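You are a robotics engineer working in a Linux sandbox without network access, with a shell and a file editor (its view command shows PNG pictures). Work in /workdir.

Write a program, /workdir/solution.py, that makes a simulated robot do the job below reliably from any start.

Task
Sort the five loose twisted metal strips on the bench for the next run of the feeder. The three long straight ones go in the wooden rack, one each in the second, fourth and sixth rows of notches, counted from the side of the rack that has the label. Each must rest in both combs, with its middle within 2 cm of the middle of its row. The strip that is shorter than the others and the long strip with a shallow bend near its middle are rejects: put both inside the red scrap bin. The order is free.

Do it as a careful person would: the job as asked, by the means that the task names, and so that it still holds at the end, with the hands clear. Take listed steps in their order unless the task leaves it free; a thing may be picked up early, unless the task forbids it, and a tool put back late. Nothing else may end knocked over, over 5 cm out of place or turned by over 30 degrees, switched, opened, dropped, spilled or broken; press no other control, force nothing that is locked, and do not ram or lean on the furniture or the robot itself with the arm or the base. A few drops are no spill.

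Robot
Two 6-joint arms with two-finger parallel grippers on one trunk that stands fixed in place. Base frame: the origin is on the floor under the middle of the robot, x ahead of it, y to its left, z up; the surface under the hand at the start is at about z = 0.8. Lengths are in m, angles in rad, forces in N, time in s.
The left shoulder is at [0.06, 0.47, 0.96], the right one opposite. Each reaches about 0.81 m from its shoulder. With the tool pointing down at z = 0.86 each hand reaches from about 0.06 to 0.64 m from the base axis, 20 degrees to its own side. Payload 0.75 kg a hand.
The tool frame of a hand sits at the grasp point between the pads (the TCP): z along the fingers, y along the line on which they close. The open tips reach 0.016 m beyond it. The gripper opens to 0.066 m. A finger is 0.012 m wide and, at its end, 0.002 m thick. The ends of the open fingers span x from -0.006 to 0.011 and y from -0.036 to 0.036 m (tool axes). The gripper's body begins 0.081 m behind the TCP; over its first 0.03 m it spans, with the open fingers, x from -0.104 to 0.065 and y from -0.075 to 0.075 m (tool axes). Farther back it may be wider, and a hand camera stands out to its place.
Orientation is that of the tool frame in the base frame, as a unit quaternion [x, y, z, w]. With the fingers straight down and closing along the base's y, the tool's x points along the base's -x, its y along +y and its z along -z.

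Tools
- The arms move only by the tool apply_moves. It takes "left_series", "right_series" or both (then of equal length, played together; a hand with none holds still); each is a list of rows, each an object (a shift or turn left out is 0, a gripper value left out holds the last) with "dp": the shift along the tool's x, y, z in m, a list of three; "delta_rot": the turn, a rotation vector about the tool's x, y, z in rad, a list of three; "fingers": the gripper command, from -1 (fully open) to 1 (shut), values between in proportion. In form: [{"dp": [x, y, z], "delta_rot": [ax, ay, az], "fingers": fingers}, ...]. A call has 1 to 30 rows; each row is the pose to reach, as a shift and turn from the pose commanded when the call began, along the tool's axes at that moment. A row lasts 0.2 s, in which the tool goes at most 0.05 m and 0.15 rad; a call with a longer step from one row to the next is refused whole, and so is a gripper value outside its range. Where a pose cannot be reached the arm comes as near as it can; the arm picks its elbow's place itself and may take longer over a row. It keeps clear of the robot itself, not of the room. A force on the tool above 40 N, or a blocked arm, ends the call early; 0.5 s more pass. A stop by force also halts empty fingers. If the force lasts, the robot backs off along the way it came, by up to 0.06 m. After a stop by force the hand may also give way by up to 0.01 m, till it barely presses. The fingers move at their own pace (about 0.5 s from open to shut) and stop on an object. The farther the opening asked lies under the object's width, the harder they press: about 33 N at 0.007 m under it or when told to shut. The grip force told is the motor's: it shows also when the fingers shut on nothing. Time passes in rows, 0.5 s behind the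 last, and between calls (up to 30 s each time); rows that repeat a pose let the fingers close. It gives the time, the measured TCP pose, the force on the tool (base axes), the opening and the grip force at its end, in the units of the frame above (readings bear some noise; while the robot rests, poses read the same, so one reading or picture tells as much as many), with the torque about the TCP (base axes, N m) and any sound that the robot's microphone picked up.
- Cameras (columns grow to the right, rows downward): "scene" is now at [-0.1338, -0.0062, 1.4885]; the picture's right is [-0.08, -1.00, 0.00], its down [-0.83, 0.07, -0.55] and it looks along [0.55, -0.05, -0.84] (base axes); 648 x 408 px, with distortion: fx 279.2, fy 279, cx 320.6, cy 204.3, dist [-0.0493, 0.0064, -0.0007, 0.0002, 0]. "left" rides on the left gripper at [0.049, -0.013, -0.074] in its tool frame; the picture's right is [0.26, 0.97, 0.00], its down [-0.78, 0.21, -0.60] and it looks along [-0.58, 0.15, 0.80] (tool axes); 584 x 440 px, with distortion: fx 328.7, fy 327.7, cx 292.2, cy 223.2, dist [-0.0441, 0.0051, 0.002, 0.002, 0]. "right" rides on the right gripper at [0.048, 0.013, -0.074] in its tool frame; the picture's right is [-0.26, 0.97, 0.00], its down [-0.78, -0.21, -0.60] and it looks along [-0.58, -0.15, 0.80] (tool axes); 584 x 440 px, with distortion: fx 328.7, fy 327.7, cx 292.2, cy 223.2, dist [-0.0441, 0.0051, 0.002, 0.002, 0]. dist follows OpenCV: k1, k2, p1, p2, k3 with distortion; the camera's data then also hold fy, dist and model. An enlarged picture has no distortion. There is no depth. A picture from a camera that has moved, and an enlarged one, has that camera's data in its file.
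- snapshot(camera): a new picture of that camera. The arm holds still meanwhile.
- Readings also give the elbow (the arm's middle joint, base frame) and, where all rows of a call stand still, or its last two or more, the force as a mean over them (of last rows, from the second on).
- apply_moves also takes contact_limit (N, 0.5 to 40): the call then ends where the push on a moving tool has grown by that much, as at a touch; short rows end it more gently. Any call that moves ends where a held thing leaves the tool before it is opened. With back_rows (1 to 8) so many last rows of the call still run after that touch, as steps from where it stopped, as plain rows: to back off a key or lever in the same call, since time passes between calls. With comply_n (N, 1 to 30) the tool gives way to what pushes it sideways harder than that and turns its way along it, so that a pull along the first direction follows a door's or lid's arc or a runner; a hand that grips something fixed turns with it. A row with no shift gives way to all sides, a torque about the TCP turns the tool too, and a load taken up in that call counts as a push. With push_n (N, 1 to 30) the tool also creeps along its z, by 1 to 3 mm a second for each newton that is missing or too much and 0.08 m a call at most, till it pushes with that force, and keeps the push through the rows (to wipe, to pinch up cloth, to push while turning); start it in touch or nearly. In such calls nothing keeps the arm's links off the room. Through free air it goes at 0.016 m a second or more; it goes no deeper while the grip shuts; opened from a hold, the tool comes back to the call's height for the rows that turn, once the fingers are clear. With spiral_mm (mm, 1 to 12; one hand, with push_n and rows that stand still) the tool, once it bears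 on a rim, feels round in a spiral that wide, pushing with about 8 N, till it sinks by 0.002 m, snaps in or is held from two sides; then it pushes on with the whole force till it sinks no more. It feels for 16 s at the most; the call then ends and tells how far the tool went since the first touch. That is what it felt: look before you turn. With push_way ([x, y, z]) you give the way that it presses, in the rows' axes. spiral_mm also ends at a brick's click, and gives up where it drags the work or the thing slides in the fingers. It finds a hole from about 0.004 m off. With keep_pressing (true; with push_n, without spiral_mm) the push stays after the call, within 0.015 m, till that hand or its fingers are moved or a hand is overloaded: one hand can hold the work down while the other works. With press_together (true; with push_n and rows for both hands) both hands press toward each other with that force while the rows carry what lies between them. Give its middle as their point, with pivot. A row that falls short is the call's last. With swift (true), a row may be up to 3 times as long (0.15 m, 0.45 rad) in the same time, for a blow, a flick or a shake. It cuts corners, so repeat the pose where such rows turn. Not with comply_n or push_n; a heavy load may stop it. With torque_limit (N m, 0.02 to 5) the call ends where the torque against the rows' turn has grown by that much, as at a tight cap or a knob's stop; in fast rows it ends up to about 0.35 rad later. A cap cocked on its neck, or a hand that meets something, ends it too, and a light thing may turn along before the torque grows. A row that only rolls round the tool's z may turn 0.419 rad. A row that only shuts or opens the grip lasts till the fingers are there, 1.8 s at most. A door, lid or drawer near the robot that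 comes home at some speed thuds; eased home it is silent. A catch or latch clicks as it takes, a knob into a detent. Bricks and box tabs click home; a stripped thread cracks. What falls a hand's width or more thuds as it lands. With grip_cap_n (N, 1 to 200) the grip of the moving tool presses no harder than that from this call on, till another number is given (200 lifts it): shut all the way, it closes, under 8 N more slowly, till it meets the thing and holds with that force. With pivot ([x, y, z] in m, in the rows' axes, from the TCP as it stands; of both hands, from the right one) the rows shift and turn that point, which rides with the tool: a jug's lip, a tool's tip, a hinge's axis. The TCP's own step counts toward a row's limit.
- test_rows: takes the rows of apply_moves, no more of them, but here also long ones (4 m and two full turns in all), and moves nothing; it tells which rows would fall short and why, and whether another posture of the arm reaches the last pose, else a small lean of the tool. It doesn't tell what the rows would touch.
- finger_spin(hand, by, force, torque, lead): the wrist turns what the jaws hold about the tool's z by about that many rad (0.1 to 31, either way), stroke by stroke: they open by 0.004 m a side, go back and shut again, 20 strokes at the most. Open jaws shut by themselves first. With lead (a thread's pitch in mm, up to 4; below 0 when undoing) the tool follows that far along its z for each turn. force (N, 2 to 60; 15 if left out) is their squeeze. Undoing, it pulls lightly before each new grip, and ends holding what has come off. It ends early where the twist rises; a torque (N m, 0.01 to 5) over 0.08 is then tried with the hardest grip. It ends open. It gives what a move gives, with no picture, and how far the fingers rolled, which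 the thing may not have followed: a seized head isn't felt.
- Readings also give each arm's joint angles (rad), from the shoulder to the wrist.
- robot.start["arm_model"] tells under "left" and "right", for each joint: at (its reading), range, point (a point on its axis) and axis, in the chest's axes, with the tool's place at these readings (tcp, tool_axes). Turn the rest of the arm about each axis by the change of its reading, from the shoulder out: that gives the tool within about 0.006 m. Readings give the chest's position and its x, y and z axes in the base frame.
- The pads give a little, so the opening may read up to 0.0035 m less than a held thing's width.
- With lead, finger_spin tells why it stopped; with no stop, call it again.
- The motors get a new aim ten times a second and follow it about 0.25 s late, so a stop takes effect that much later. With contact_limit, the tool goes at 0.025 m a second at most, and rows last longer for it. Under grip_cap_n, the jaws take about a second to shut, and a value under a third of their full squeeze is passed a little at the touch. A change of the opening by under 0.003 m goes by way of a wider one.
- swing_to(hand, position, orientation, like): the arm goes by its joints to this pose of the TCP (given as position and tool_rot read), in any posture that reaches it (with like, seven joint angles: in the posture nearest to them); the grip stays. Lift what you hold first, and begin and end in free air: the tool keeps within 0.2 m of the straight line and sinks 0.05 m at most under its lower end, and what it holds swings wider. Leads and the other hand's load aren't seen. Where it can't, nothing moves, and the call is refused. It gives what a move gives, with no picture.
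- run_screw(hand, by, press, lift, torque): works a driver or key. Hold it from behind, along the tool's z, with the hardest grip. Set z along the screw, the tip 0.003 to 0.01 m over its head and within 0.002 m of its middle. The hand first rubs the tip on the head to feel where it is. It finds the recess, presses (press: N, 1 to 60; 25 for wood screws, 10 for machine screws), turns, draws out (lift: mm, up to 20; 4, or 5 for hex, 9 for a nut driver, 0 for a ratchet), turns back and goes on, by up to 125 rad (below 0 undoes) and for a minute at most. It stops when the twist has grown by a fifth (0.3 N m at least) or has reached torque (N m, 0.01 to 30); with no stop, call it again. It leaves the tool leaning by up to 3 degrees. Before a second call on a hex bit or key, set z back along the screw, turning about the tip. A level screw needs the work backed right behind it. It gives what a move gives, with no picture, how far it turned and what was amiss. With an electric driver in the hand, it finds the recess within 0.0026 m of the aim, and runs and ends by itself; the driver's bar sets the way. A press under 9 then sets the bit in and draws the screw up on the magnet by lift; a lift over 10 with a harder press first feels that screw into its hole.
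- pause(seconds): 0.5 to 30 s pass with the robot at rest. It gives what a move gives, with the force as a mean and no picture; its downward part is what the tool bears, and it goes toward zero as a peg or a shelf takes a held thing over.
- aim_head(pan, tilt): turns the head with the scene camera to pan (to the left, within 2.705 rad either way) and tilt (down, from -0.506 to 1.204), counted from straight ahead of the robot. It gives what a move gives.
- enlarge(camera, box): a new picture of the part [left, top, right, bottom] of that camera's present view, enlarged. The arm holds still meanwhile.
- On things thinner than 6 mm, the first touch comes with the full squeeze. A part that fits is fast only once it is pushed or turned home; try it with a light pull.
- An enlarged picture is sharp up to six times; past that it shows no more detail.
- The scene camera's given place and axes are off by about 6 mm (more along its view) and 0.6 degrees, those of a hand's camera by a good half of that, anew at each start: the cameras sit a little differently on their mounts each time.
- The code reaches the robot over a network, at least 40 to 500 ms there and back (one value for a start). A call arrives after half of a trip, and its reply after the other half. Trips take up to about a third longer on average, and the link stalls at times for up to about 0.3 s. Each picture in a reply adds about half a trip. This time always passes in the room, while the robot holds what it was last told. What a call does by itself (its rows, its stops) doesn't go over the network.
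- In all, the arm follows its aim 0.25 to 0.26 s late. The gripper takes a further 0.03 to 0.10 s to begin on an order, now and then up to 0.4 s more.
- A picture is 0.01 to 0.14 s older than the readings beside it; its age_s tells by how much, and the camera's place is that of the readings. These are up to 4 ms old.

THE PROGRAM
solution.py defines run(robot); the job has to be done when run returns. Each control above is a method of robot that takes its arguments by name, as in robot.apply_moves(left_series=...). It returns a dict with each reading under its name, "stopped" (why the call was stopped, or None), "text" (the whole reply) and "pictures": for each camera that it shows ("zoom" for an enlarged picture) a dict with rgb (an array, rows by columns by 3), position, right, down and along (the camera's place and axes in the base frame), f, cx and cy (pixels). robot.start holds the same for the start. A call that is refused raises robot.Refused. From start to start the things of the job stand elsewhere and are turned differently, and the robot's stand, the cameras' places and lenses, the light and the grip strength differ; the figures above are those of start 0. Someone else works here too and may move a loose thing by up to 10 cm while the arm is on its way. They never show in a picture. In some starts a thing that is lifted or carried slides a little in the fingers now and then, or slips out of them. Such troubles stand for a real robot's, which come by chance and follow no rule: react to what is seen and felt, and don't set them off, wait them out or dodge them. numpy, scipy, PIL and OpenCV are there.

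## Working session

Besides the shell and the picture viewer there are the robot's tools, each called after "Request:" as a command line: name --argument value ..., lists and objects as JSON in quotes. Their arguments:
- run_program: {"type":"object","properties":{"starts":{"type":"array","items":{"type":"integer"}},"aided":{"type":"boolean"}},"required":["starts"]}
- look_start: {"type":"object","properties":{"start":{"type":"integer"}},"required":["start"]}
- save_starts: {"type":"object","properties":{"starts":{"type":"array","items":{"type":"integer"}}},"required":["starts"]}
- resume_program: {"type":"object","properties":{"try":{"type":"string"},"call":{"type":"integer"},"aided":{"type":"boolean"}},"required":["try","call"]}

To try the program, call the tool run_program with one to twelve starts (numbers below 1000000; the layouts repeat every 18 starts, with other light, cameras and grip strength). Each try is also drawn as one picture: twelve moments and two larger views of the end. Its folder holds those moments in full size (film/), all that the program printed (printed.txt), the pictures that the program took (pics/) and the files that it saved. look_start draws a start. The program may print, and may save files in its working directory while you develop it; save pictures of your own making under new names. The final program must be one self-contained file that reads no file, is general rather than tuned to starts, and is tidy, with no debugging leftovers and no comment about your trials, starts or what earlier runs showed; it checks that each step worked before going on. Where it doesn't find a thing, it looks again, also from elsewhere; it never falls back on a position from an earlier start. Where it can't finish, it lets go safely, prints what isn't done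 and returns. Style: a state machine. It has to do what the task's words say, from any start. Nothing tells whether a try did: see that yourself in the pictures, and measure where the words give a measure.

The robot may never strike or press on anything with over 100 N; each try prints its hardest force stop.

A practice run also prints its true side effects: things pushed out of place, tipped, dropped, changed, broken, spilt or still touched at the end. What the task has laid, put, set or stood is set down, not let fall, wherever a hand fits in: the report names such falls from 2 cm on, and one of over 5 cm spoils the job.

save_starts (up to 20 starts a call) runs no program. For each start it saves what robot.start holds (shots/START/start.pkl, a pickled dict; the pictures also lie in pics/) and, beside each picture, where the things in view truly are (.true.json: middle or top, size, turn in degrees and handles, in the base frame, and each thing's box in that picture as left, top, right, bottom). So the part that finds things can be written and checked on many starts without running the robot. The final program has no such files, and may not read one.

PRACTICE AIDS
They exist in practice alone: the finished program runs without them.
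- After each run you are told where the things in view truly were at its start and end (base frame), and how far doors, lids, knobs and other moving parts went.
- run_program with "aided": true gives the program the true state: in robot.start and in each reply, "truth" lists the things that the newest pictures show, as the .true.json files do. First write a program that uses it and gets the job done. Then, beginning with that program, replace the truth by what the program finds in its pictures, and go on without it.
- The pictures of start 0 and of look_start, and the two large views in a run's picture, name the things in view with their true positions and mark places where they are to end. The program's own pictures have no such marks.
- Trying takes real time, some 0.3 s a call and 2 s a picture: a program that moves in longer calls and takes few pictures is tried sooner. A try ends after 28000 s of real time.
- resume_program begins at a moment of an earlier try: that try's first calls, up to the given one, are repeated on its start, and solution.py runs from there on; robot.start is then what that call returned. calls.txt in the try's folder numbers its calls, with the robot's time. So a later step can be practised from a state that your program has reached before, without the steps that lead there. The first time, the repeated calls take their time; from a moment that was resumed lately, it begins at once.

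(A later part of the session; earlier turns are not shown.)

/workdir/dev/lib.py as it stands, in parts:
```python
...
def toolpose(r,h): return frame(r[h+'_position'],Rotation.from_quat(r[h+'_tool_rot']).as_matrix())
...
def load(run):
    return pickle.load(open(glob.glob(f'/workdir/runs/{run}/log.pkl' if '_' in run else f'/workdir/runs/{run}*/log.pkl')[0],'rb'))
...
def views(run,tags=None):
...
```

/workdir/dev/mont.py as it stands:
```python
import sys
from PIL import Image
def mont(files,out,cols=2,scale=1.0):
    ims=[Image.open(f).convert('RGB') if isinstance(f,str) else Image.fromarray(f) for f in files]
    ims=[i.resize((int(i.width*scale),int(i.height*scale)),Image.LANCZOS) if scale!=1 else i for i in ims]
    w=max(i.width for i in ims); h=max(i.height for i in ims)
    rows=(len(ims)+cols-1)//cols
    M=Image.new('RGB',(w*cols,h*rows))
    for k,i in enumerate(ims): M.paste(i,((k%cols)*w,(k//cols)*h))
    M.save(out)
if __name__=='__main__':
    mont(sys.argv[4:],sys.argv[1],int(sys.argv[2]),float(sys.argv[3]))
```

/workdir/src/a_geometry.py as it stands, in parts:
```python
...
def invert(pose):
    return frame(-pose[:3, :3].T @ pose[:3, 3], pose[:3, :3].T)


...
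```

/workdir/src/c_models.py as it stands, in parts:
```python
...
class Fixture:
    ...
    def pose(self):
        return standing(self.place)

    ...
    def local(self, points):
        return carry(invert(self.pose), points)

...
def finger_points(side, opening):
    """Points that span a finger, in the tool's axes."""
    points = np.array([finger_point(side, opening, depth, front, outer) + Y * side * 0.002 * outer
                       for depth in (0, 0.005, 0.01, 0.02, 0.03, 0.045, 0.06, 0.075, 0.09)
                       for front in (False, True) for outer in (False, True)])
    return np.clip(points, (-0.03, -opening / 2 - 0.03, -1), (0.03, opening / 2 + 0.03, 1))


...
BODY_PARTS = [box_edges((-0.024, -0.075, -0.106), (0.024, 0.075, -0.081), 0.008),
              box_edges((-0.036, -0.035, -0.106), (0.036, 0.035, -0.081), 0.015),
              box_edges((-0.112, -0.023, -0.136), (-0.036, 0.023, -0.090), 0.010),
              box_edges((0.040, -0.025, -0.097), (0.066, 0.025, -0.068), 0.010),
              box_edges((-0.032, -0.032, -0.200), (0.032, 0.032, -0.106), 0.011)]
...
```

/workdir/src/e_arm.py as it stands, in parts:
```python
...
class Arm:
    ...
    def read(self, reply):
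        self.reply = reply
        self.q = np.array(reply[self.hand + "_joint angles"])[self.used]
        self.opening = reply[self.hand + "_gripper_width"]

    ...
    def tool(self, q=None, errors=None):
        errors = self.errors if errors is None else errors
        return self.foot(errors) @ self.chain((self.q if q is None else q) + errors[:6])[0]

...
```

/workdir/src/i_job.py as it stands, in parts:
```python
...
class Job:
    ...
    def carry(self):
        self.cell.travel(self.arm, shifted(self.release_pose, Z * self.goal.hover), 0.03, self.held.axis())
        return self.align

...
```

Request:
run_program --starts '[2007,2001,2014,1998,1999,2000,2002,2003]' --aided false

```text
start 2007: the program ran to its end; ended at 491 s after 247 calls; force stops 0; side effects: none; picture: runs/016_start2007/film.png
truly, at the start (base frame, m): twisted metal strip middle [0.474, -0.33, 0.809], turned -90.0 degrees; sixth rack groove top [0.69, -0.28, 0.824], turned -90.0 degrees; twisted metal strip middle [0.364, -0.326, 0.809], turned -90.0 degrees; fourth rack groove top [0.63, -0.28, 0.824], turned -90.0 degrees; twisted metal strip middle [0.304, -0.313, 0.809], turned -90.0 degrees; second rack groove top [0.57, -0.28, 0.824], turned -90.0 degrees; short twisted strip middle [0.275, 0.195, 0.809], turned 102.0 degrees; red scrap bin middle [0.587, 0.127, 0.862], turned 164.0 degrees; bent twisted strip middle [0.406, 0.089, 0.809], turned 82.0 degrees; second tube brush tuft middle [0.521, 0.402, 0.814], slid to -0.0 (shut 0.0, open 0.002); first tube brush tuft middle [0.529, 0.402, 0.814], slid to -0.0 (shut 0.0, open 0.002); third tube brush tuft middle [0.521, 0.402, 0.806], slid to -0.0 (shut 0.0, open 0.002); red emergency stop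 middle [0.678, 0.458, 0.892], slid to 0.0 (shut 0.0, open 0.008); brass push rod middle [0.574, 0.55, 0.81], turned -89.0 degrees; black lift switch middle [0.678, 0.525, 0.876], turned to 0.0 degrees (shut 0.0, open 60.0); green feed button middle [0.678, 0.59, 0.87], slid to -0.0 (shut 0.0, open 0.005)
truly, at the end (base frame, m): twisted metal strip middle [0.691, -0.278, 0.833], turned -90.0 degrees; sixth rack groove top [0.692, -0.28, 0.824], turned -90.0 degrees; twisted metal strip middle [0.632, -0.276, 0.833], turned -90.0 degrees; fourth rack groove top [0.632, -0.28, 0.824], turned -90.0 degrees; twisted metal strip middle [0.572, -0.279, 0.833], turned -90.0 degrees; second rack groove top [0.572, -0.28, 0.824], turned -90.0 degrees; short twisted strip middle [0.654, 0.109, 0.813], turned 74.0 degrees; red scrap bin middle [0.589, 0.126, 0.862], turned 164.0 degrees; bent twisted strip middle [0.633, 0.126, 0.813], turned 71.0 degrees; second tube brush tuft middle [0.521, 0.402, 0.814], slid to -0.0 (shut 0.0, open 0.002); first tube brush tuft middle [0.529, 0.402, 0.814], slid to -0.0 (shut 0.0, open 0.002); third tube brush tuft middle [0.521, 0.402, 0.806], slid to -0.0 (shut 0.0, open 0.002)
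truly, parts that move: second tube brush tuft slides from 0 (shut) to 2 (open) mm: -0 at the start, -0 to -0 on the way, -0 at the end; first tube brush tuft slides from 0 (shut) to 2 (open) mm: -0 at the start, -0 to -0 on the way, -0 at the end; third tube brush tuft slides from 0 (shut) to 2 (open) mm: -0 at the start, -0 to -0 on the way, -0 at the end; red emergency stop slides from 0 (shut) to 8 (open) mm: 0 at the start, 0 to 0 on the way, 0 at the end; black lift switch turns from 0 (shut) to 60 (open) degrees: 0 at the start, 0 to 0 on the way, 0 at the end; green feed button slides from 0 (shut) to 5 (open) mm: -0 at the start, -0 to -0 on the way, -0 at the end; fourth tube brush tuft slides from 0 (shut) to 2 (open) mm: -0 at the start, -0 to -0 on the way, -0 at the end; wooden strip lift slides from 0 (shut) to 50 (open) mm: -0 at the start, -0 to -0 on the way, -0 at the end
Done: three strips are racked, two are in the bin.
picks 5 time 486.3

start 2001: the program ran to its end; ended at 610 s after 296 calls; force stops 2, the hardest at 40 N; side effects: bent twisted strip was let fall 3 cm into its place; picture: runs/016_start2001/film.png
truly, at the start (base frame, m): twisted metal strip middle [0.46, -0.38, 0.809], turned -90.0 degrees; sixth rack groove top [0.69, -0.33, 0.824], turned -90.0 degrees; twisted metal strip middle [0.39, -0.375, 0.809], turned -90.0 degrees; fourth rack groove top [0.63, -0.33, 0.824], turned -90.0 degrees; twisted metal strip middle [0.257, -0.338, 0.809], turned -90.0 degrees; second rack groove top [0.57, -0.33, 0.824], turned -90.0 degrees; short twisted strip middle [0.31, 0.093, 0.809], turned -96.0 degrees; red scrap bin middle [0.57, 0.07, 0.862], turned 0.0 degrees; bent twisted strip middle [0.408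, 0.078, 0.809], turned -98.0 degrees; second tube brush tuft middle [0.521, 0.352, 0.814], slid to -0.0 (shut 0.0, open 0.002); first tube brush tuft middle [0.529, 0.352, 0.814], slid to -0.0 (shut 0.0, open 0.002); third tube brush tuft middle [0.521, 0.352, 0.806], slid to -0.0 (shut 0.0, open 0.002); brass push rod middle [0.574, 0.5, 0.81], turned -89.0 degrees; red emergency stop middle [0.678, 0.408, 0.892], slid to 0.0 (shut 0.0, open 0.008); black lift switch middle [0.678, 0.475, 0.876], turned to 0.0 degrees (shut 0.0, open 60.0); green feed button middle [0.678, 0.54, 0.87], slid to -0.0 (shut 0.0, open 0.005)
truly, at the end (base frame, m): twisted metal strip middle [0.691, -0.331, 0.833], turned -91.0 degrees; sixth rack groove top [0.691, -0.33, 0.824], turned -90.0 degrees; twisted metal strip middle [0.631, -0.332, 0.833], turned -90.0 degrees; fourth rack groove top [0.631, -0.33, 0.824], turned -90.0 degrees; twisted metal strip middle [0.571, -0.33, 0.833], turned -90.0 degrees; second rack groove top [0.571, -0.33, 0.824], turned -90.0 degrees; short twisted strip middle [0.639, 0.11, 0.813], turned -89.0 degrees; red scrap bin middle [0.573, 0.068, 0.862], turned 0.0 degrees; bent twisted strip middle [0.628, 0.063, 0.813], turned -91.0 degrees; second tube brush tuft middle [0.521, 0.352, 0.814], slid to -0.0 (shut 0.0, open 0.002); first tube brush tuft middle [0.529, 0.352, 0.814], slid to -0.0 (shut 0.0, open 0.002); third tube brush tuft middle [0.521, 0.352, 0.806], slid to -0.0 (shut 0.0, open 0.002); marker pen middle [0.34, 0.75, 0.809], turned -90.0 degrees; brass push rod middle [0.574, 0.5, 0.81], turned -89.0 degrees
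truly, parts that move: second tube brush tuft slides from 0 (shut) to 2 (open) mm: -0 at the start, -0 to -0 on the way, -0 at the end; first tube brush tuft slides from 0 (shut) to 2 (open) mm: -0 at the start, -0 to -0 on the way, -0 at the end; third tube brush tuft slides from 0 (shut) to 2 (open) mm: -0 at the start, -0 to -0 on the way, -0 at the end; red emergency stop slides from 0 (shut) to 8 (open) mm: 0 at the start, 0 to 0 on the way, 0 at the end; black lift switch turns from 0 (shut) to 60 (open) degrees: 0 at the start, 0 to 0 on the way, 0 at the end; green feed button slides from 0 (shut) to 5 (open) mm: -0 at the start, -0 to -0 on the way, -0 at the end; black pusher bar slides from 0 (shut) to 68 (open) mm: 0 at the start, 0 to 0 on the way, 0 at the end; wooden strip lift slides from 0 (shut) to 50 (open) mm: -0 at the start, -0 to -0 on the way, -0 at the end
lay: the left arm stopped: stopped in row 13 (left hand): the force on the tool passed its limit at 40 N (the readings are from after the stop); the commanded pose is now the measured one
lay: the left arm stopped: stopped in row 13 (left hand): the force on the tool passed its limit at 40 N (the readings are from after the stop); the commanded pose is now the measured one
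stand_by: the strip cannot be laid down as it is held
Done: three strips are racked, two are in the bin.
picks 6 time 604.8

start 2014: the program ran to its end; ended at 491 s after 243 calls; force stops 0; side effects: none; picture: runs/016_start2014/film.png
truly, at the start (base frame, m): twisted metal strip middle [0.475, -0.378, 0.809], turned -90.0 degrees; sixth rack groove top [0.69, -0.33, 0.824], turned -90.0 degrees; twisted metal strip middle [0.361, -0.383, 0.809], turned -90.0 degrees; fourth rack groove top [0.63, -0.33, 0.824], turned -90.0 degrees; twisted metal strip middle [0.293, -0.379, 0.809], turned -90.0 degrees; second rack groove top [0.57, -0.33, 0.824], turned -90.0 degrees; short twisted strip middle [0.293, 0.028, 0.809], turned -98.0 degrees; red scrap bin middle [0.57, 0.07, 0.862], turned 0.0 degrees; bent twisted strip middle [0.408, 0.079, 0.809], turned -93.0 degrees; second tube brush tuft middle [0.521, 0.352, 0.814], slid to -0.0 (shut 0.0, open 0.002); first tube brush tuft middle [0.529, 0.352, 0.814], slid to -0.0 (shut 0.0, open 0.002); third tube brush tuft middle [0.521, 0.352, 0.806], slid to -0.0 (shut 0.0, open 0.002); brass push rod middle [0.574, 0.5, 0.81], turned -89.0 degrees; marker pen middle [0.34, 0.75, 0.809], turned -90.0 degrees
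truly, at the end (base frame, m): twisted metal strip middle [0.695, -0.329, 0.833], turned -90.0 degrees; sixth rack groove top [0.694, -0.33, 0.824], turned -90.0 degrees; twisted metal strip middle [0.634, -0.33, 0.833], turned -90.0 degrees; fourth rack groove top [0.634, -0.33, 0.824], turned -90.0 degrees; twisted metal strip middle [0.573, -0.331, 0.833], turned -90.0 degrees; second rack groove top [0.574, -0.33, 0.824], turned -90.0 degrees; short twisted strip middle [0.623, 0.108, 0.813], turned -92.0 degrees; red scrap bin middle [0.57, 0.07, 0.862], turned 0.0 degrees; bent twisted strip middle [0.61, 0.08, 0.813], turned -95.0 degrees; second tube brush tuft middle [0.521, 0.352, 0.814], slid to -0.0 (shut 0.0, open 0.002); first tube brush tuft middle [0.529, 0.352, 0.814], slid to -0.0 (shut 0.0, open 0.002); third tube brush tuft middle [0.521, 0.352, 0.806], slid to -0.0 (shut 0.0, open 0.002); marker pen middle [0.34, 0.75, 0.809], turned -90.0 degrees; brass push rod middle [0.574, 0.5, 0.81], turned -89.0 degrees
truly, parts that move: second tube brush tuft slides from 0 (shut) to 2 (open) mm: -0 at the start, -0 to -0 on the way, -0 at the end; first tube brush tuft slides from 0 (shut) to 2 (open) mm: -0 at the start, -0 to -0 on the way, -0 at the end; third tube brush tuft slides from 0 (shut) to 2 (open) mm: -0 at the start, -0 to -0 on the way, -0 at the end; black pusher bar slides from 0 (shut) to 68 (open) mm: 0 at the start, 0 to 0 on the way, 0 at the end; red emergency stop slides from 0 (shut) to 8 (open) mm: 0 at the start, 0 to 0 on the way, 0 at the end; black lift switch turns from 0 (shut) to 60 (open) degrees: 0 at the start, 0 to 0 on the way, 0 at the end; green feed button slides from 0 (shut) to 5 (open) mm: -0 at the start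, -0 to -0 on the way, -0 at the end; wooden strip lift slides from 0 (shut) to 50 (open) mm: -0 at the start, -0 to -0 on the way, -0 at the end
Done: three strips are racked, two are in the bin.
picks 5 time 486.9

start 1998: the program ran to its end; ended at 503 s after 233 calls; force stops 0; side effects: none; picture: runs/016_start1998/film.png
truly, at the start (base frame, m): twisted metal strip middle [0.44, -0.373, 0.809], turned -90.0 degrees; sixth rack groove top [0.64, -0.33, 0.824], turned -90.0 degrees; twisted metal strip middle [0.334, -0.383, 0.809], turned -90.0 degrees; fourth rack groove top [0.58, -0.33, 0.824], turned -90.0 degrees; twisted metal strip middle [0.218, -0.349, 0.809], turned -90.0 degrees; second rack groove top [0.52, -0.33, 0.824], turned -90.0 degrees; short twisted strip middle [0.244, 0.092, 0.809], turned 84.0 degrees; red scrap bin middle [0.532, 0.068, 0.862], turned -170.0 degrees; bent twisted strip middle [0.364, 0.035, 0.809], turned -95.0 degrees; red emergency stop middle [0.628, 0.408, 0.892], slid to 0.0 (shut 0.0, open 0.008); second tube brush tuft middle [0.471, 0.352, 0.814], slid to -0.0 (shut 0.0, open 0.002); first tube brush tuft middle [0.479, 0.352, 0.814], slid to -0.0 (shut 0.0, open 0.002); black lift switch middle [0.628, 0.475, 0.876], turned to 0.0 degrees (shut 0.0, open 60.0); brass push rod middle [0.524, 0.5, 0.81], turned -89.0 degrees; third tube brush tuft middle [0.471, 0.352, 0.806], slid to -0.0 (shut 0.0, open 0.002); fourth tube brush tuft middle [0.479, 0.352, 0.806], slid to -0.0 (shut 0.0, open 0.002)
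truly, at the end (base frame, m): twisted metal strip middle [0.636, -0.331, 0.833], turned -90.0 degrees; sixth rack groove top [0.637, -0.33, 0.824], turned -90.0 degrees; twisted metal strip middle [0.577, -0.331, 0.833], turned -90.0 degrees; fourth rack groove top [0.577, -0.33, 0.824], turned -90.0 degrees; twisted metal strip middle [0.516, -0.331, 0.833], turned -90.0 degrees; second rack groove top [0.517, -0.33, 0.824], turned -90.0 degrees; short twisted strip middle [0.567, 0.133, 0.813], turned 99.0 degrees; red scrap bin middle [0.532, 0.068, 0.862], turned -170.0 degrees; bent twisted strip middle [0.565, 0.082, 0.819], turned -81.0 degrees; second tube brush tuft middle [0.471, 0.352, 0.814], slid to -0.0 (shut 0.0, open 0.002); first tube brush tuft middle [0.479, 0.352, 0.814], slid to -0.0 (shut 0.0, open 0.002); third tube brush tuft middle [0.471, 0.352, 0.806], slid to -0.0 (shut 0.0, open 0.002); brass push rod middle [0.524, 0.5, 0.81], turned -89.0 degrees; red emergency stop middle [0.628, 0.408, 0.892], slid to 0.0 (shut 0.0, open 0.008); black lift switch middle [0.628, 0.475, 0.876], turned to 0.0 degrees (shut 0.0, open 60.0); marker pen middle [0.29, 0.75, 0.809], turned -90.0 degrees
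truly, parts that move: red emergency stop slides from 0 (shut) to 8 (open) mm: 0 at the start, 0 to 0 on the way, 0 at the end; second tube brush tuft slides from 0 (shut) to 2 (open) mm: -0 at the start, -0 to -0 on the way, -0 at the end; first tube brush tuft slides from 0 (shut) to 2 (open) mm: -0 at the start, -0 to -0 on the way, -0 at the end; black lift switch turns from 0 (shut) to 60 (open) degrees: 0 at the start, 0 to 0 on the way, 0 at the end; third tube brush tuft slides from 0 (shut) to 2 (open) mm: -0 at the start, -0 to -0 on the way, -0 at the end; fourth tube brush tuft slides from 0 (shut) to 2 (open) mm: -0 at the start, -0 to -0 on the way, -0 at the end; black pusher bar slides from 0 (shut) to 68 (open) mm: 0 at the start, 0 to 0 on the way, 0 at the end; green feed button slides from 0 (shut) to 5 (open) mm: -0 at the start, -0 to -0 on the way, -0 at the end
Done: three strips are racked, two are in the bin.
picks 5 time 498.5

start 1999: the program ran to its end; ended at 522 s after 233 calls; force stops 0; side effects: none; picture: runs/016_start1999/film.png
truly, at the start (base frame, m): twisted metal strip middle [0.443, -0.334, 0.809], turned -90.0 degrees; sixth rack groove top [0.64, -0.28, 0.824], turned -90.0 degrees; twisted metal strip middle [0.338, -0.329, 0.809], turned -90.0 degrees; fourth rack groove top [0.58, -0.28, 0.824], turned -90.0 degrees; twisted metal strip middle [0.231, -0.327, 0.809], turned -90.0 degrees; second rack groove top [0.52, -0.28, 0.824], turned -90.0 degrees; short twisted strip middle [0.262, 0.222, 0.809], turned 95.0 degrees; red scrap bin middle [0.522, 0.084, 0.862], turned -170.0 degrees; bent twisted strip middle [0.379, 0.12, 0.809], turned -90.0 degrees; second tube brush tuft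 middle [0.471, 0.402, 0.814], slid to -0.0 (shut 0.0, open 0.002); red emergency stop middle [0.628, 0.458, 0.892], slid to 0.0 (shut 0.0, open 0.008); first tube brush tuft middle [0.479, 0.402, 0.814], slid to -0.0 (shut 0.0, open 0.002); third tube brush tuft middle [0.471, 0.402, 0.806], slid to -0.0 (shut 0.0, open 0.002); black lift switch middle [0.628, 0.525, 0.876], turned to 0.0 degrees (shut 0.0, open 60.0); brass push rod middle [0.524, 0.55, 0.81], turned -89.0 degrees; green feed button middle [0.628, 0.59, 0.87], slid to -0.0 (shut 0.0, open 0.005)
truly, at the end (base frame, m): twisted metal strip middle [0.641, -0.278, 0.833], turned -90.0 degrees; sixth rack groove top [0.64, -0.28, 0.824], turned -90.0 degrees; twisted metal strip middle [0.58, -0.278, 0.833], turned -90.0 degrees; fourth rack groove top [0.58, -0.28, 0.824], turned -90.0 degrees; twisted metal strip middle [0.519, -0.279, 0.833], turned -90.0 degrees; second rack groove top [0.52, -0.28, 0.824], turned -90.0 degrees; short twisted strip middle [0.573, 0.134, 0.813], turned 97.0 degrees; red scrap bin middle [0.522, 0.084, 0.862], turned -170.0 degrees; bent twisted strip middle [0.589, 0.1, 0.822], turned -83.0 degrees; second tube brush tuft middle [0.471, 0.402, 0.814], slid to -0.0 (shut 0.0, open 0.002); first tube brush tuft middle [0.479, 0.402, 0.814], slid to -0.0 (shut 0.0, open 0.002); third tube brush tuft middle [0.471, 0.402, 0.806], slid to -0.0 (shut 0.0, open 0.002); red emergency stop middle [0.628, 0.458, 0.892], slid to 0.0 (shut 0.0, open 0.008); brass push rod middle [0.524, 0.55, 0.81], turned -89.0 degrees; pliers middle [0.571, -0.533, 0.808], turned 0.0 degrees; black lift switch middle [0.628, 0.525, 0.876], turned to 0.0 degrees (shut 0.0, open 60.0)
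truly, parts that move: second tube brush tuft slides from 0 (shut) to 2 (open) mm: -0 at the start, -0 to -0 on the way, -0 at the end; red emergency stop slides from 0 (shut) to 8 (open) mm: 0 at the start, 0 to 0 on the way, 0 at the end; first tube brush tuft slides from 0 (shut) to 2 (open) mm: -0 at the start, -0 to -0 on the way, -0 at the end; third tube brush tuft slides from 0 (shut) to 2 (open) mm: -0 at the start, -0 to -0 on the way, -0 at the end; black lift switch turns from 0 (shut) to 60 (open) degrees: 0 at the start, 0 to 0 on the way, 0 at the end; green feed button slides from 0 (shut) to 5 (open) mm: -0 at the start, -0 to -0 on the way, -0 at the end; blue reset button slides from 0 (shut) to 5 (open) mm: -0 at the start, -0 to -0 on the way, -0 at the end; wooden strip lift slides from 0 (shut) to 50 (open) mm: -0 at the start, -0 to -0 on the way, -0 at the end
Done: three strips are racked, two are in the bin.
picks 5 time 516.4

start 2000: the program ran to its end; ended at 473 s after 225 calls; force stops 0; side effects: none; picture: runs/016_start2000/film.png
truly, at the start (base frame, m): twisted metal strip middle [0.447, -0.276, 0.809], turned -90.0 degrees; sixth rack groove top [0.64, -0.23, 0.824], turned -90.0 degrees; twisted metal strip middle [0.35, -0.271, 0.809], turned -90.0 degrees; fourth rack groove top [0.58, -0.23, 0.824], turned -90.0 degrees; twisted metal strip middle [0.277, -0.271, 0.809], turned -90.0 degrees; second rack groove top [0.52, -0.23, 0.824], turned -90.0 degrees; short twisted strip middle [0.241, 0.046, 0.809], turned 73.0 degrees; red scrap bin middle [0.524, 0.21, 0.862], turned -174.0 degrees; bent twisted strip middle [0.379, 0.17, 0.809], turned -90.0 degrees; wooden strip rack middle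 [0.565, -0.23, 0.816], turned -90.0 degrees; pliers middle [0.571, -0.483, 0.808], turned 0.0 degrees
truly, at the end (base frame, m): twisted metal strip middle [0.639, -0.229, 0.833], turned -90.0 degrees; sixth rack groove top [0.64, -0.23, 0.824], turned -90.0 degrees; twisted metal strip middle [0.581, -0.232, 0.833], turned -90.0 degrees; fourth rack groove top [0.58, -0.23, 0.824], turned -90.0 degrees; twisted metal strip middle [0.519, -0.229, 0.833], turned -90.0 degrees; second rack groove top [0.52, -0.23, 0.824], turned -90.0 degrees; short twisted strip middle [0.586, 0.256, 0.813], turned 96.0 degrees; red scrap bin middle [0.524, 0.21, 0.862], turned -174.0 degrees; bent twisted strip middle [0.574, 0.225, 0.813], turned -86.0 degrees; second tube brush tuft middle [0.471, 0.452, 0.814], slid to -0.0 (shut 0.0, open 0.002); first tube brush tuft middle [0.479, 0.452, 0.814], slid to -0.0 (shut 0.0, open 0.002); third tube brush tuft middle [0.471, 0.452, 0.806], slid to -0.0 (shut 0.0, open 0.002); fourth tube brush tuft middle [0.479, 0.452, 0.806], slid to -0.0 (shut 0.0, open 0.002); red emergency stop middle [0.628, 0.508, 0.892], slid to 0.0 (shut 0.0, open 0.008); pliers middle [0.571, -0.483, 0.808], turned 0.0 degrees; black lift switch middle [0.628, 0.575, 0.876], turned to 0.0 degrees (shut 0.0, open 60.0)
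truly, parts that move: second tube brush tuft slides from 0 (shut) to 2 (open) mm: -0 at the start, -0 to -0 on the way, -0 at the end; first tube brush tuft slides from 0 (shut) to 2 (open) mm: -0 at the start, -0 to -0 on the way, -0 at the end; third tube brush tuft slides from 0 (shut) to 2 (open) mm: -0 at the start, -0 to -0 on the way, -0 at the end; red emergency stop slides from 0 (shut) to 8 (open) mm: 0 at the start, 0 to 0 on the way, 0 at the end; black lift switch turns from 0 (shut) to 60 (open) degrees: 0 at the start, 0 to 0 on the way, 0 at the end; black pusher bar slides from 0 (shut) to 68 (open) mm: 0 at the start, 0 to 0 on the way, 0 at the end; green feed button slides from 0 (shut) to 5 (open) mm: -0 at the start, -0 to -0 on the way, -0 at the end; fourth tube brush tuft slides from 0 (shut) to 2 (open) mm: -0 at the start, -0 to -0 on the way, -0 at the end
Done: three strips are racked, two are in the bin.
picks 5 time 468.4

start 2002: the program ran to its end; ended at 675 s after 306 calls; force stops 0; side effects: none; picture: runs/016_start2002/film.png
truly, at the start (base frame, m): twisted metal strip middle [0.438, -0.36, 0.809], turned -90.0 degrees; sixth rack groove top [0.64, -0.33, 0.824], turned -90.0 degrees; twisted metal strip middle [0.313, -0.356, 0.809], turned -90.0 degrees; fourth rack groove top [0.58, -0.33, 0.824], turned -90.0 degrees; twisted metal strip middle [0.247, -0.345, 0.809], turned -90.0 degrees; second rack groove top [0.52, -0.33, 0.824], turned -90.0 degrees; short twisted strip middle [0.231, 0.027, 0.809], turned 92.0 degrees; red scrap bin middle [0.52, 0.07, 0.862], turned 0.0 degrees; bent twisted strip middle [0.372, -0.022, 0.809], turned 77.0 degrees; second tube brush tuft middle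 [0.471, 0.352, 0.814], slid to -0.0 (shut 0.0, open 0.002); first tube brush tuft middle [0.479, 0.352, 0.814], slid to -0.0 (shut 0.0, open 0.002); third tube brush tuft middle [0.471, 0.352, 0.806], slid to -0.0 (shut 0.0, open 0.002); brass push rod middle [0.524, 0.5, 0.81], turned -89.0 degrees; red emergency stop middle [0.628, 0.408, 0.892], slid to 0.0 (shut 0.0, open 0.008); black lift switch middle [0.628, 0.475, 0.876], turned to 0.0 degrees (shut 0.0, open 60.0); green feed button middle [0.628, 0.54, 0.87], slid to -0.0 (shut 0.0, open 0.005)
truly, at the end (base frame, m): twisted metal strip middle [0.641, -0.331, 0.833], turned -90.0 degrees; sixth rack groove top [0.641, -0.33, 0.824], turned -90.0 degrees; twisted metal strip middle [0.582, -0.328, 0.833], turned -90.0 degrees; fourth rack groove top [0.581, -0.33, 0.824], turned -90.0 degrees; twisted metal strip middle [0.521, -0.328, 0.833], turned -90.0 degrees; second rack groove top [0.521, -0.33, 0.824], turned -90.0 degrees; short twisted strip middle [0.56, 0.111, 0.813], turned 81.0 degrees; red scrap bin middle [0.52, 0.07, 0.862], turned 0.0 degrees; bent twisted strip middle [0.573, 0.079, 0.821], turned 92.0 degrees; second tube brush tuft middle [0.471, 0.352, 0.814], slid to -0.0 (shut 0.0, open 0.002); first tube brush tuft middle [0.479, 0.352, 0.814], slid to -0.0 (shut 0.0, open 0.002); third tube brush tuft middle [0.471, 0.352, 0.806], slid to -0.0 (shut 0.0, open 0.002); brass push rod middle [0.524, 0.5, 0.81], turned -89.0 degrees; red emergency stop middle [0.628, 0.408, 0.892], slid to 0.0 (shut 0.0, open 0.008); black lift switch middle [0.628, 0.475, 0.876], turned to 0.0 degrees (shut 0.0, open 60.0); marker pen middle [0.29, 0.75, 0.809], turned -90.0 degrees
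truly, parts that move: second tube brush tuft slides from 0 (shut) to 2 (open) mm: -0 at the start, -0 to -0 on the way, -0 at the end; first tube brush tuft slides from 0 (shut) to 2 (open) mm: -0 at the start, -0 to -0 on the way, -0 at the end; third tube brush tuft slides from 0 (shut) to 2 (open) mm: -0 at the start, -0 to -0 on the way, -0 at the end; red emergency stop slides from 0 (shut) to 8 (open) mm: 0 at the start, 0 to 0 on the way, 0 at the end; black lift switch turns from 0 (shut) to 60 (open) degrees: 0 at the start, 0 to 0 on the way, 0 at the end; green feed button slides from 0 (shut) to 5 (open) mm: -0 at the start, -0 to -0 on the way, -0 at the end; black pusher bar slides from 0 (shut) to 68 (open) mm: 0 at the start, 0 to 0 on the way, 0 at the end; fourth tube brush tuft slides from 0 (shut) to 2 (open) mm: -0 at the start, -0 to -0 on the way, -0 at the end
grasp: the fingers have no good hold of the strip
grasp: the fingers have no good hold of the strip
grasp: the fingers have no good hold of the strip
Done: three strips are racked, two are in the bin.
picks 8 time 670.6

start 2003: the program ran to its end; ended at 554 s after 267 calls; force stops 0; side effects: none; picture: runs/016_start2003/film.png
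truly, at the start (base frame, m): twisted metal strip middle [0.434, -0.388, 0.809], turned -90.0 degrees; sixth rack groove top [0.64, -0.33, 0.824], turned -90.0 degrees; twisted metal strip middle [0.358, -0.382, 0.809], turned -90.0 degrees; fourth rack groove top [0.58, -0.33, 0.824], turned -90.0 degrees; twisted metal strip middle [0.231, -0.344, 0.809], turned -90.0 degrees; second rack groove top [0.52, -0.33, 0.824], turned -90.0 degrees; short twisted strip middle [0.241, 0.054, 0.809], turned 73.0 degrees; red scrap bin middle [0.53, 0.091, 0.862], turned -179.0 degrees; bent twisted strip middle [0.353, 0.083, 0.809], turned -94.0 degrees; second tube brush tuft middle [0.471, 0.352, 0.814], slid to -0.0 (shut 0.0, open 0.002); first tube brush tuft middle [0.479, 0.352, 0.814], slid to -0.0 (shut 0.0, open 0.002); third tube brush tuft middle [0.471, 0.352, 0.806], slid to -0.0 (shut 0.0, open 0.002); brass push rod middle [0.524, 0.5, 0.81], turned -89.0 degrees; red emergency stop middle [0.628, 0.408, 0.892], slid to 0.0 (shut 0.0, open 0.008); black lift switch middle [0.628, 0.475, 0.876], turned to 0.0 degrees (shut 0.0, open 60.0); green feed button middle [0.628, 0.54, 0.87], slid to -0.0 (shut 0.0, open 0.005)
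truly, at the end (base frame, m): twisted metal strip middle [0.64, -0.331, 0.833], turned -90.0 degrees; sixth rack groove top [0.64, -0.33, 0.824], turned -90.0 degrees; twisted metal strip middle [0.58, -0.328, 0.833], turned -90.0 degrees; fourth rack groove top [0.58, -0.33, 0.824], turned -90.0 degrees; twisted metal strip middle [0.519, -0.329, 0.833], turned -90.0 degrees; second rack groove top [0.52, -0.33, 0.824], turned -90.0 degrees; short twisted strip middle [0.576, 0.142, 0.813], turned 90.0 degrees; red scrap bin middle [0.53, 0.091, 0.862], turned -179.0 degrees; bent twisted strip middle [0.559, 0.101, 0.821], turned -90.0 degrees; second tube brush tuft middle [0.471, 0.352, 0.814], slid to -0.0 (shut 0.0, open 0.002); first tube brush tuft middle [0.479, 0.352, 0.814], slid to -0.0 (shut 0.0, open 0.002); third tube brush tuft middle [0.471, 0.352, 0.806], slid to -0.0 (shut 0.0, open 0.002); brass push rod middle [0.524, 0.5, 0.81], turned -89.0 degrees; red emergency stop middle [0.628, 0.408, 0.892], slid to 0.0 (shut 0.0, open 0.008); black lift switch middle [0.628, 0.475, 0.876], turned to 0.0 degrees (shut 0.0, open 60.0); green feed button middle [0.628, 0.54, 0.87], slid to -0.0 (shut 0.0, open 0.005)
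truly, parts that move: second tube brush tuft slides from 0 (shut) to 2 (open) mm: -0 at the start, -0 to -0 on the way, -0 at the end; first tube brush tuft slides from 0 (shut) to 2 (open) mm: -0 at the start, -0 to -0 on the way, -0 at the end; third tube brush tuft slides from 0 (shut) to 2 (open) mm: -0 at the start, -0 to -0 on the way, -0 at the end; red emergency stop slides from 0 (shut) to 8 (open) mm: 0 at the start, 0 to 0 on the way, 0 at the end; black lift switch turns from 0 (shut) to 60 (open) degrees: 0 at the start, 0 to 0 on the way, 0 at the end; green feed button slides from 0 (shut) to 5 (open) mm: -0 at the start, -0 to -0 on the way, -0 at the end; black pusher bar slides from 0 (shut) to 68 (open) mm: 0 at the start, 0 to 0 on the way, 0 at the end; fourth tube brush tuft slides from 0 (shut) to 2 (open) mm: -0 at the start, -0 to -0 on the way, -0 at the end
Done: three strips are racked, two are in the bin.
picks 5 time 549.9
```

```bash
cd /workdir && cut -c1-190 runs/016_start2001/trace.txt | sed -n 3,52p
```

```text
72 105s c58 survey str(259,-338,809 y90.1 p-0) str(392,-375,809 y90.1 p0) str(462,-379,809 y90.1 p0) ben(400,79,809 y82.5 p-0) sho(311,95,809 y84.5 p-0) R[] B0 
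86 105s c3 choose sho(311,95,809 y84.5 p-0) l BinGoal lean[  0 -14] h[-27.6  -3.2  18.5] y6 m0.45  
86 162s c3 approach sho(311,95,807 y84.4 p0) l BinGoal lean[  0 -14] h[-30.6  -5.2  20.5] y9 m0.41  
   end miss [-0.7 -0.7 -0.2] [-0.1  0.2  0.1] F [-7.4, 6.8, 5.1]
95 171s c0 grasp w5.9 h[-30.   -4.5  20.2] y8.7 p-14.7 
100 171s c3 lift w5.9 h[-30.4  -4.   20.2] y6.4 p-14.3 m0.44 sho(311,96,834 y86.9 p-0)  
104 178s c0 carry  
105 178s c3 align w5.8 h[-30.5  -4.8  20.9] y7.2 p-14.3 m0.51 sho(625,111,961 y89.3 p1)  rel lean[ 26 -13] z823 
   end miss [1.6 0.6 2.8] [ 0.1 -0.3  0.1] F [1.5, -0.2, 5.0]
111 198s c0 lay sho(625,111,823 y90.3 p0) m0.45  
121 213s c6 check_bin sho(626,112,813 y91.0 p0)  
126 213s c4 survey str(259,-338,809 y90.1 p-0) str(392,-375,809 y90.1 p0) str(462,-379,809 y90.1 p0) ben(400,79,809 y82.5 p-0) R[] B1 
130 213s c2 choose ben(400,79,809 y82.5 p-0) l BinGoal lean[4 0] h[-21.5  -1.7   9.7] y4 m0.39  
130 232s c2 approach ben(400,79,808 y82.5 p0) l BinGoal lean[4 0] h[-23.4  -3.1  10.9] y6 m0.42  
   end miss [-0.3  0.5 -1. ] [ 0.2  0.2 -0. ] F [-13.7, 15.4, 2.7]
139 241s c0 grasp w7.0 h[-23.9  -2.7   9.8] y6.4 p0.2 
144 241s c8 lift w7.0 h[-24.1  -2.   10. ] y3.7 p-0.1 m0.41 ben(401,79,835 y84.9 p0)  
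148 252s c0 carry  
149 252s c2 align w6.9 h[-21.7  -2.1   9.9] y4.3 p0.5 m0.56 ben(514,82,976 y89.5 p-1)  rel lean[35  0] z836 
   STOP stopped in row 13 (left hand): the force on the tool passed its limit at 40 N (the readings are from after the stop); the commanded pose is now the measured one
155 259s c0 lay ben(400,79,808 y82.5 p0) m0.56  !! the left arm stopped: stopped in row 13 (left hand): the force on the 
157 260s c0 recover  
158 262s c0 rise  
160 262s c3 lift w6.8 h[-21.6  -2.3  10. ] y4.2 p-0.3 m0.54 ben(526,73,957 y89.1 p-1)  
164 268s c0 carry  
165 268s c3 align w6.8 h[-23.8  -1.5  11.1] y3.4 p-0.0 m0.48 ben(525,58,973 y90.6 p-1)  rel lean[42  0] z837 
   STOP stopped in row 13 (left hand): the force on the tool passed its limit at 40 N (the readings are from after the stop); the commanded pose is now the measured one
171 275s c0 lay ben(400,79,808 y82.5 p0) m0.48  !! the left arm stopped: stopped in row 13 (left hand): the force on the 
173 276s c0 recover  
174 279s c0 rise  
176 279s c2 lift w6.8 h[-23.8  -2.   10.5] y3.9 p-0.1 m0.52 ben(534,53,958 y87.9 p-1)  
180 283s c0 carry  
   track Bin 0.0033306684093188242
181 283s c0 align w6.4 h[-23.8  -2.   10.5] y3.9 p-0.1 m0.52 ben(517,71,967 y90.4 p0)  rel lean[41  0] z827 
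183 289s c1 stand_by  !! the strip cannot be laid down as it is held
189 289s c0 recover  
189 292s c0 rise  
190 292s c6 lift w5.2 h[-2.6 -1.1 14.9] y10.7 p-1.9 m0.37 ben(301,469,1146 y169.8 p1)  
194 304s c0 carry  
195 304s c3 align w5.2 h[-22.1  -4.9  15. ] y10.9 p-2.6 m0.39 ben(327,103,844 y89.9 p1)  rel lean[ 0 -2] z811 
199 308s c0 carry  
200 308s c6 align w5.2 h[-21.5  -5.7  12.5] y11.7 p-0.5 m0.44 ben(329,122,849 y89.4 p-2)  rel lean[-1  0] z811 
   end miss [-1.1  1.3  0.2] [0.2 0.1 0.2] F [0.4, 1.9, 6.5]
204 329s c0 lay ben(329,121,810 y90.2 p0) m0.38  
215 333s c14 survey str(259,-338,809 y90.1 p-0) str(392,-375,809 y90.1 p0) str(462,-379,809 y90.1 p0) ben(330,121,809 y90.4 p0) R[] B1 
222 333s c2 choose ben(330,121,809 y90.4 p0) l BinGoal lean[  0 -27] h[-50.6  -9.7  41.8] y10 m0.47  
222 358s c2 approach ben(330,121,807 y90.2 p-0) l BinGoal lean[  1 -26] h[-52.9 -13.6  44.4] y14 m0.43  
   end miss [ 0.  -0.3  0.4] [-0.  0. -0.] F [-10.6, 8.6, 4.6]
229 367s c0 grasp w4.4 h[-52.5 -13.5  44.6] y13.7 p-31.4 
234 367s c3 lift w4.4 h[-53.5 -14.1  42.8] y13.5 p-30.0 m0.45 ben(329,121,836 y90.4 p-1)  
```

```bash
cd /workdir && cut -c1-190 runs/016_start2002/trace.txt | grep -v "carry\|align\|lift\| lay\|inspect"
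```

```text
1 5s c2 locate  
10 103s c17 calibrate  
71 103s c59 survey str(249,-348,810 y89.9 p0) str(315,-359,809 y89.9 p0) ben(384,-27,809 y77.3 p-0) str(441,-362,809 y89.9 p0) sho(234,25,809 y91.8 p-0) R[] B0 
85 103s c2 choose sho(234,25,809 y91.8 p-0) l BinGoal lean[0 0] h[-39.1  -2.1   9.2] y3 m0.48  
85 161s c3 approach sho(235,25,807 y91.6 p-0) l BinGoal lean[0 0] h[-39.4  -4.6  10.7] y6 m0.46  
   end miss [ 0.5  0.5 -0.4] [0.2 0.1 0. ] F [0.7, -0.4, 6.3]
94 170s c0 grasp w6.0 h[-39.8  -5.1  10.2] y6.1 p0.2 
   end miss [ 1.   0.9 -0.1] [ 0.  -0.   0.1] F [2.1, -3.1, 5.3]
120 209s c5 check_bin sho(563,110,813 y80.3 p0)  
124 209s c4 survey str(249,-348,810 y89.9 p0) str(315,-359,809 y89.9 p0) ben(384,-27,809 y77.3 p-0) str(441,-362,809 y89.9 p0) R[] B1 
128 209s c2 choose ben(384,-27,809 y77.3 p-0) l BinGoal lean[ 19 -18] h[-13.3  -4.1  18.4] y13 m0.38  
128 231s c2 approach ben(385,-27,808 y77.1 p0) l BinGoal lean[ 19 -18] h[-14.7  -5.   19.4] y14 m0.41  
   end miss [ 1.2 -1.5  1.6] [-0.5 -0.  -0.2] F [-8.2, 14.3, 2.9]
140 238s c0 grasp  !! the fingers have no good hold of the strip
144 242s c0 recover  
146 249s c15 survey str(249,-348,810 y89.9 p0) str(315,-359,809 y89.9 p0) str(441,-362,809 y89.9 p0) ben(386,-26,809 y74.7 p-0) R[] B1 
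154 249s c3 choose ben(386,-26,809 y74.7 p-0) l BinGoal lean[ 21 -16] h[-49.8 -15.6  25.9] y20 m0.50  
154 282s c3 approach ben(386,-26,808 y74.5 p0) l BinGoal lean[ 21 -16] h[-51.2 -17.8  27.1] y22 m0.44  
   end miss [ 0.5 -2.   0.5] [-0.3  0.1  0.4] F [-10.3, 12.2, 2.7]
165 289s c0 grasp  !! the fingers have no good hold of the strip
169 294s c0 recover  
171 300s c13 survey str(249,-348,810 y89.9 p0) str(315,-359,809 y89.9 p0) str(441,-362,809 y89.9 p0) ben(387,-26,809 y74.7 p-0) R[] B1 
179 300s c2 choose ben(387,-26,809 y74.7 p-0) l BinGoal lean[ 18 -19] h[-12.3  -3.9  18.1] y13 m0.50  
179 331s c2 approach ben(388,-27,807 y74.2 p-0) l BinGoal lean[ 19 -19] h[-12.6  -5.6  20.6] y18 m0.40  
   end miss [ 0.5 -0.2  0.3] [ 0.  -0.4 -0.4] F [-8.7, 12.8, 2.4]
193 338s c0 grasp  !! the fingers have no good hold of the strip
197 343s c0 recover  
199 349s c12 survey str(249,-348,810 y89.9 p0) str(315,-359,809 y89.9 p0) str(441,-362,809 y89.9 p0) ben(387,-27,809 y75.1 p-0) R[] B1 
207 349s c2 choose ben(387,-27,809 y75.1 p-0) l BinGoal lean[24 -3] h[-91.8 -22.   11.7] y18 m0.50  
207 375s c3 approach ben(387,-27,808 y74.8 p0) l BinGoal lean[24 -2] h[-92.9 -23.9  12.1] y19 m0.41  
   end miss [ 0.5 -0.2 -0.7] [ 0.1 -0.2 -0.1] F [-1.0, 2.1, 4.4]
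216 384s c0 grasp w4.3 h[-92.8 -23.9  11.2] y19.2 p3.8 
   end miss [-0.6 -0.8 -2.7] [ 0.  -0.1 -0.3] F [3.1, -2.6, 5.5]
241 432s c8 check_bin sho(563,108,813 y80.2 p0)  
247 432s c3 survey str(249,-348,810 y89.9 p0) str(315,-359,809 y89.9 p0) str(441,-362,809 y89.9 p0) str(591,-32,815 y91.0 p-0) R[] B1 
251 432s c0 choose  
259 442s c0 choose  
267 454s c0 choose  
275 468s c0 choose  
283 485s c1 choose str(441,-363,809 y89.7 p-0) r RowGoal6 lean[0 0] h[-10.9  -0.9   9.5] y3 m0.34  
283 505s c3 approach str(441,-363,810 y89.9 p0) r RowGoal6 lean[0 0] h[-10.9  -0.1   8.1] y0 m0.46  
   end miss [-1.1 -1.4 -0.6] [ 0.   0.2 -0. ] F [2.9, 1.1, 6.1]
292 514s c0 grasp w7.6 h[-12.3  -1.2   7.5] y0.2 p-0.0 
   end miss [0.6 0.5 4.1] [ 0.4 -0.3 -0.2] F [2.9, 0.2, 6.8]
331 551s c3 survey str(250,-348,808 y89.8 p-0) str(316,-359,809 y89.7 p-0) R[6] B2 
335 551s c1 choose str(316,-359,809 y89.7 p-0) r RowGoal4 lean[0 0] h[-10.4  -0.8   9.4] y3 m0.35  
335 571s c3 approach str(316,-359,810 y89.8 p0) r RowGoal4 lean[0 0] h[-10.4   0.    7.9] y-0 m0.47  
   end miss [-0.1 -0.  -0.3] [0.1 0.2 0.1] F [1.7, 2.2, 7.2]
343 580s c0 grasp w8.0 h[-10.3  -0.2   7.7] y0.1 p-0.1 
   end miss [0.4 0.9 2.6] [-0.1 -0.1  0.2] F [3.2, 1.7, 8.3]
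377 613s c4 survey str(250,-348,808 y89.8 p-0) R[6, 4] B2 
381 613s c1 choose str(250,-348,808 y89.8 p-0) r RowGoal2 lean[0 0] h[-10.5  -1.    9.7] y4 m0.41  
381 634s c2 approach str(251,-348,810 y89.9 p0) r RowGoal2 lean[0 0] h[-10.4  -0.    8. ] y0 m0.46  
   end miss [-0.9 -0.7 -1. ] [-0.2  0.1 -0.3] F [-7.3, -7.2, 4.8]
389 642s c0 grasp w8.0 h[-11.1  -0.9   6.9] y-0.3 p0.2 
   end miss [-0.5  0.8 -0.4] [ 0.  -0.  -0.1] F [3.2, -0.9, 5.5]
421 671s c3 survey  R[6, 4, 2] B2 
425 671s c0 choose str(524,-332,833 y89.8 p0) r RowGoal2 lean[0 0] h[ -27.5 -273.2  -14.5] y0 m0.45  
425 671s c0 recover  
```

```bash
cd /workdir && export OMP_NUM_THREADS=1; cut -c1-170 runs/016_start2001/trace.txt | sed -n 53,62p; cat > dev/m5.py <<'E'
exec(open('/workdir/dev/lib.py').read())
run=sys.argv[1]; A=views(run); log=load(run)
for a in sys.argv[2:]:
  vi,e=map(int,a.split(':'))
  v=[v for v in A if v.index>=vi and v.cam=='left'][0]
  ri=max(i for i in range(v.index) if 'left_position' in log[i][2] and log[i][0]!='snapshot')
  for si in range(v.index,e+1):
    n,k,r=log[si]
    if n!='apply_moves': continue
    T=v.tool@invert(toolpose(log[ri][2],'left'))@toolpose(r,'left')
    print(si,len(k['left_series']),(T[:3,3]*1e3).round(),'F',r['left_force'],r['left_wrist_torque'],'w',r['left_gripper_width'],np.array(r['left_joint angles'])[[1,3,4,5]],'STOP' if r['stopped'] else '')
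    if r['stopped']:
      for n,p in zip('rail mid bracket camera wrist fingers'.split(),BODY_PARTS+[np.vstack([finger_points(s,.007) for s in(-1,1)])]):
        L=v.bin.local(carry(T,p))*1e3; L[:,0]*=np.sign(v.bin.pose[0,0])
        d=np.hypot(np.maximum(np.abs(L[:,0]+78.5)-1.5,0),np.maximum(L[:,2]-125,0))
        print('   ',n,'near wall',d.min().round(1),L[d.argmin()].round())
E
python dev/m5.py 016_start2001 150:157 166:172; python dev/m5.py 016_start2002 135:144 160:169 188:197 
```

```text
238 374s c0 carry  
239 374s c2 align w4.4 h[-49.2 -14.3  42.5] y14.3 p-32.1 m0.48 ben(618,75,977 y90.5 p2)  rel lean[ 20 -27] z846 
   end miss [-0.4  0.5  0.3] [ 0.2 -0.4 -0.5] F [7.8, -3.1, 6.0]
245 397s c0 lay ben(617,69,843 y89.5 p0) m0.47  
258 412s c7 check_bin sho(640,109,813 y90.9 p0) ben(619,64,813 y89.0 p0)   
262 412s c3 survey str(259,-338,809 y90.1 p-0) str(392,-375,809 y90.1 p0) str(462,-379,809 y90.1 p0) R[] B2 
266 412s c1 choose str(462,-379,809 y90.1 p0) r RowGoal6 lean[0 0] h[-11.8  -0.7   9.1] y3 m0.39  
266 427s c3 approach str(462,-379,810 y90.0 p0) r RowGoal6 lean[0 0] h[-12.6  -0.2   8.3] y1 m0.46  
   end miss [0.2 0.2 0.1] [-0.3 -0.3  0.1] F [-8.0, -2.6, 3.8]
274 436s c0 grasp w7.6 h[-12.4   0.    8.3] y0.8 p0.3 Traceback (most recent call last):
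  File "/workdir/dev/m5.py", line 2, in <module>
    run=sys.argv[1]; A=views(run); log=load(run)
                       ~~~~~^^^^^
  File "<string>", line 44, in views
ValueError: cannot reshape array of size 264384 into shape (411,648)
Traceback (most recent call last):
  File "/workdir/dev/m5.py", line 2, in <module>
    run=sys.argv[1]; A=views(run); log=load(run)
                       ~~~~~^^^^^
  File "<string>", line 44, in views
ValueError: cannot reshape array of size 264384 into shape (411,648)
```

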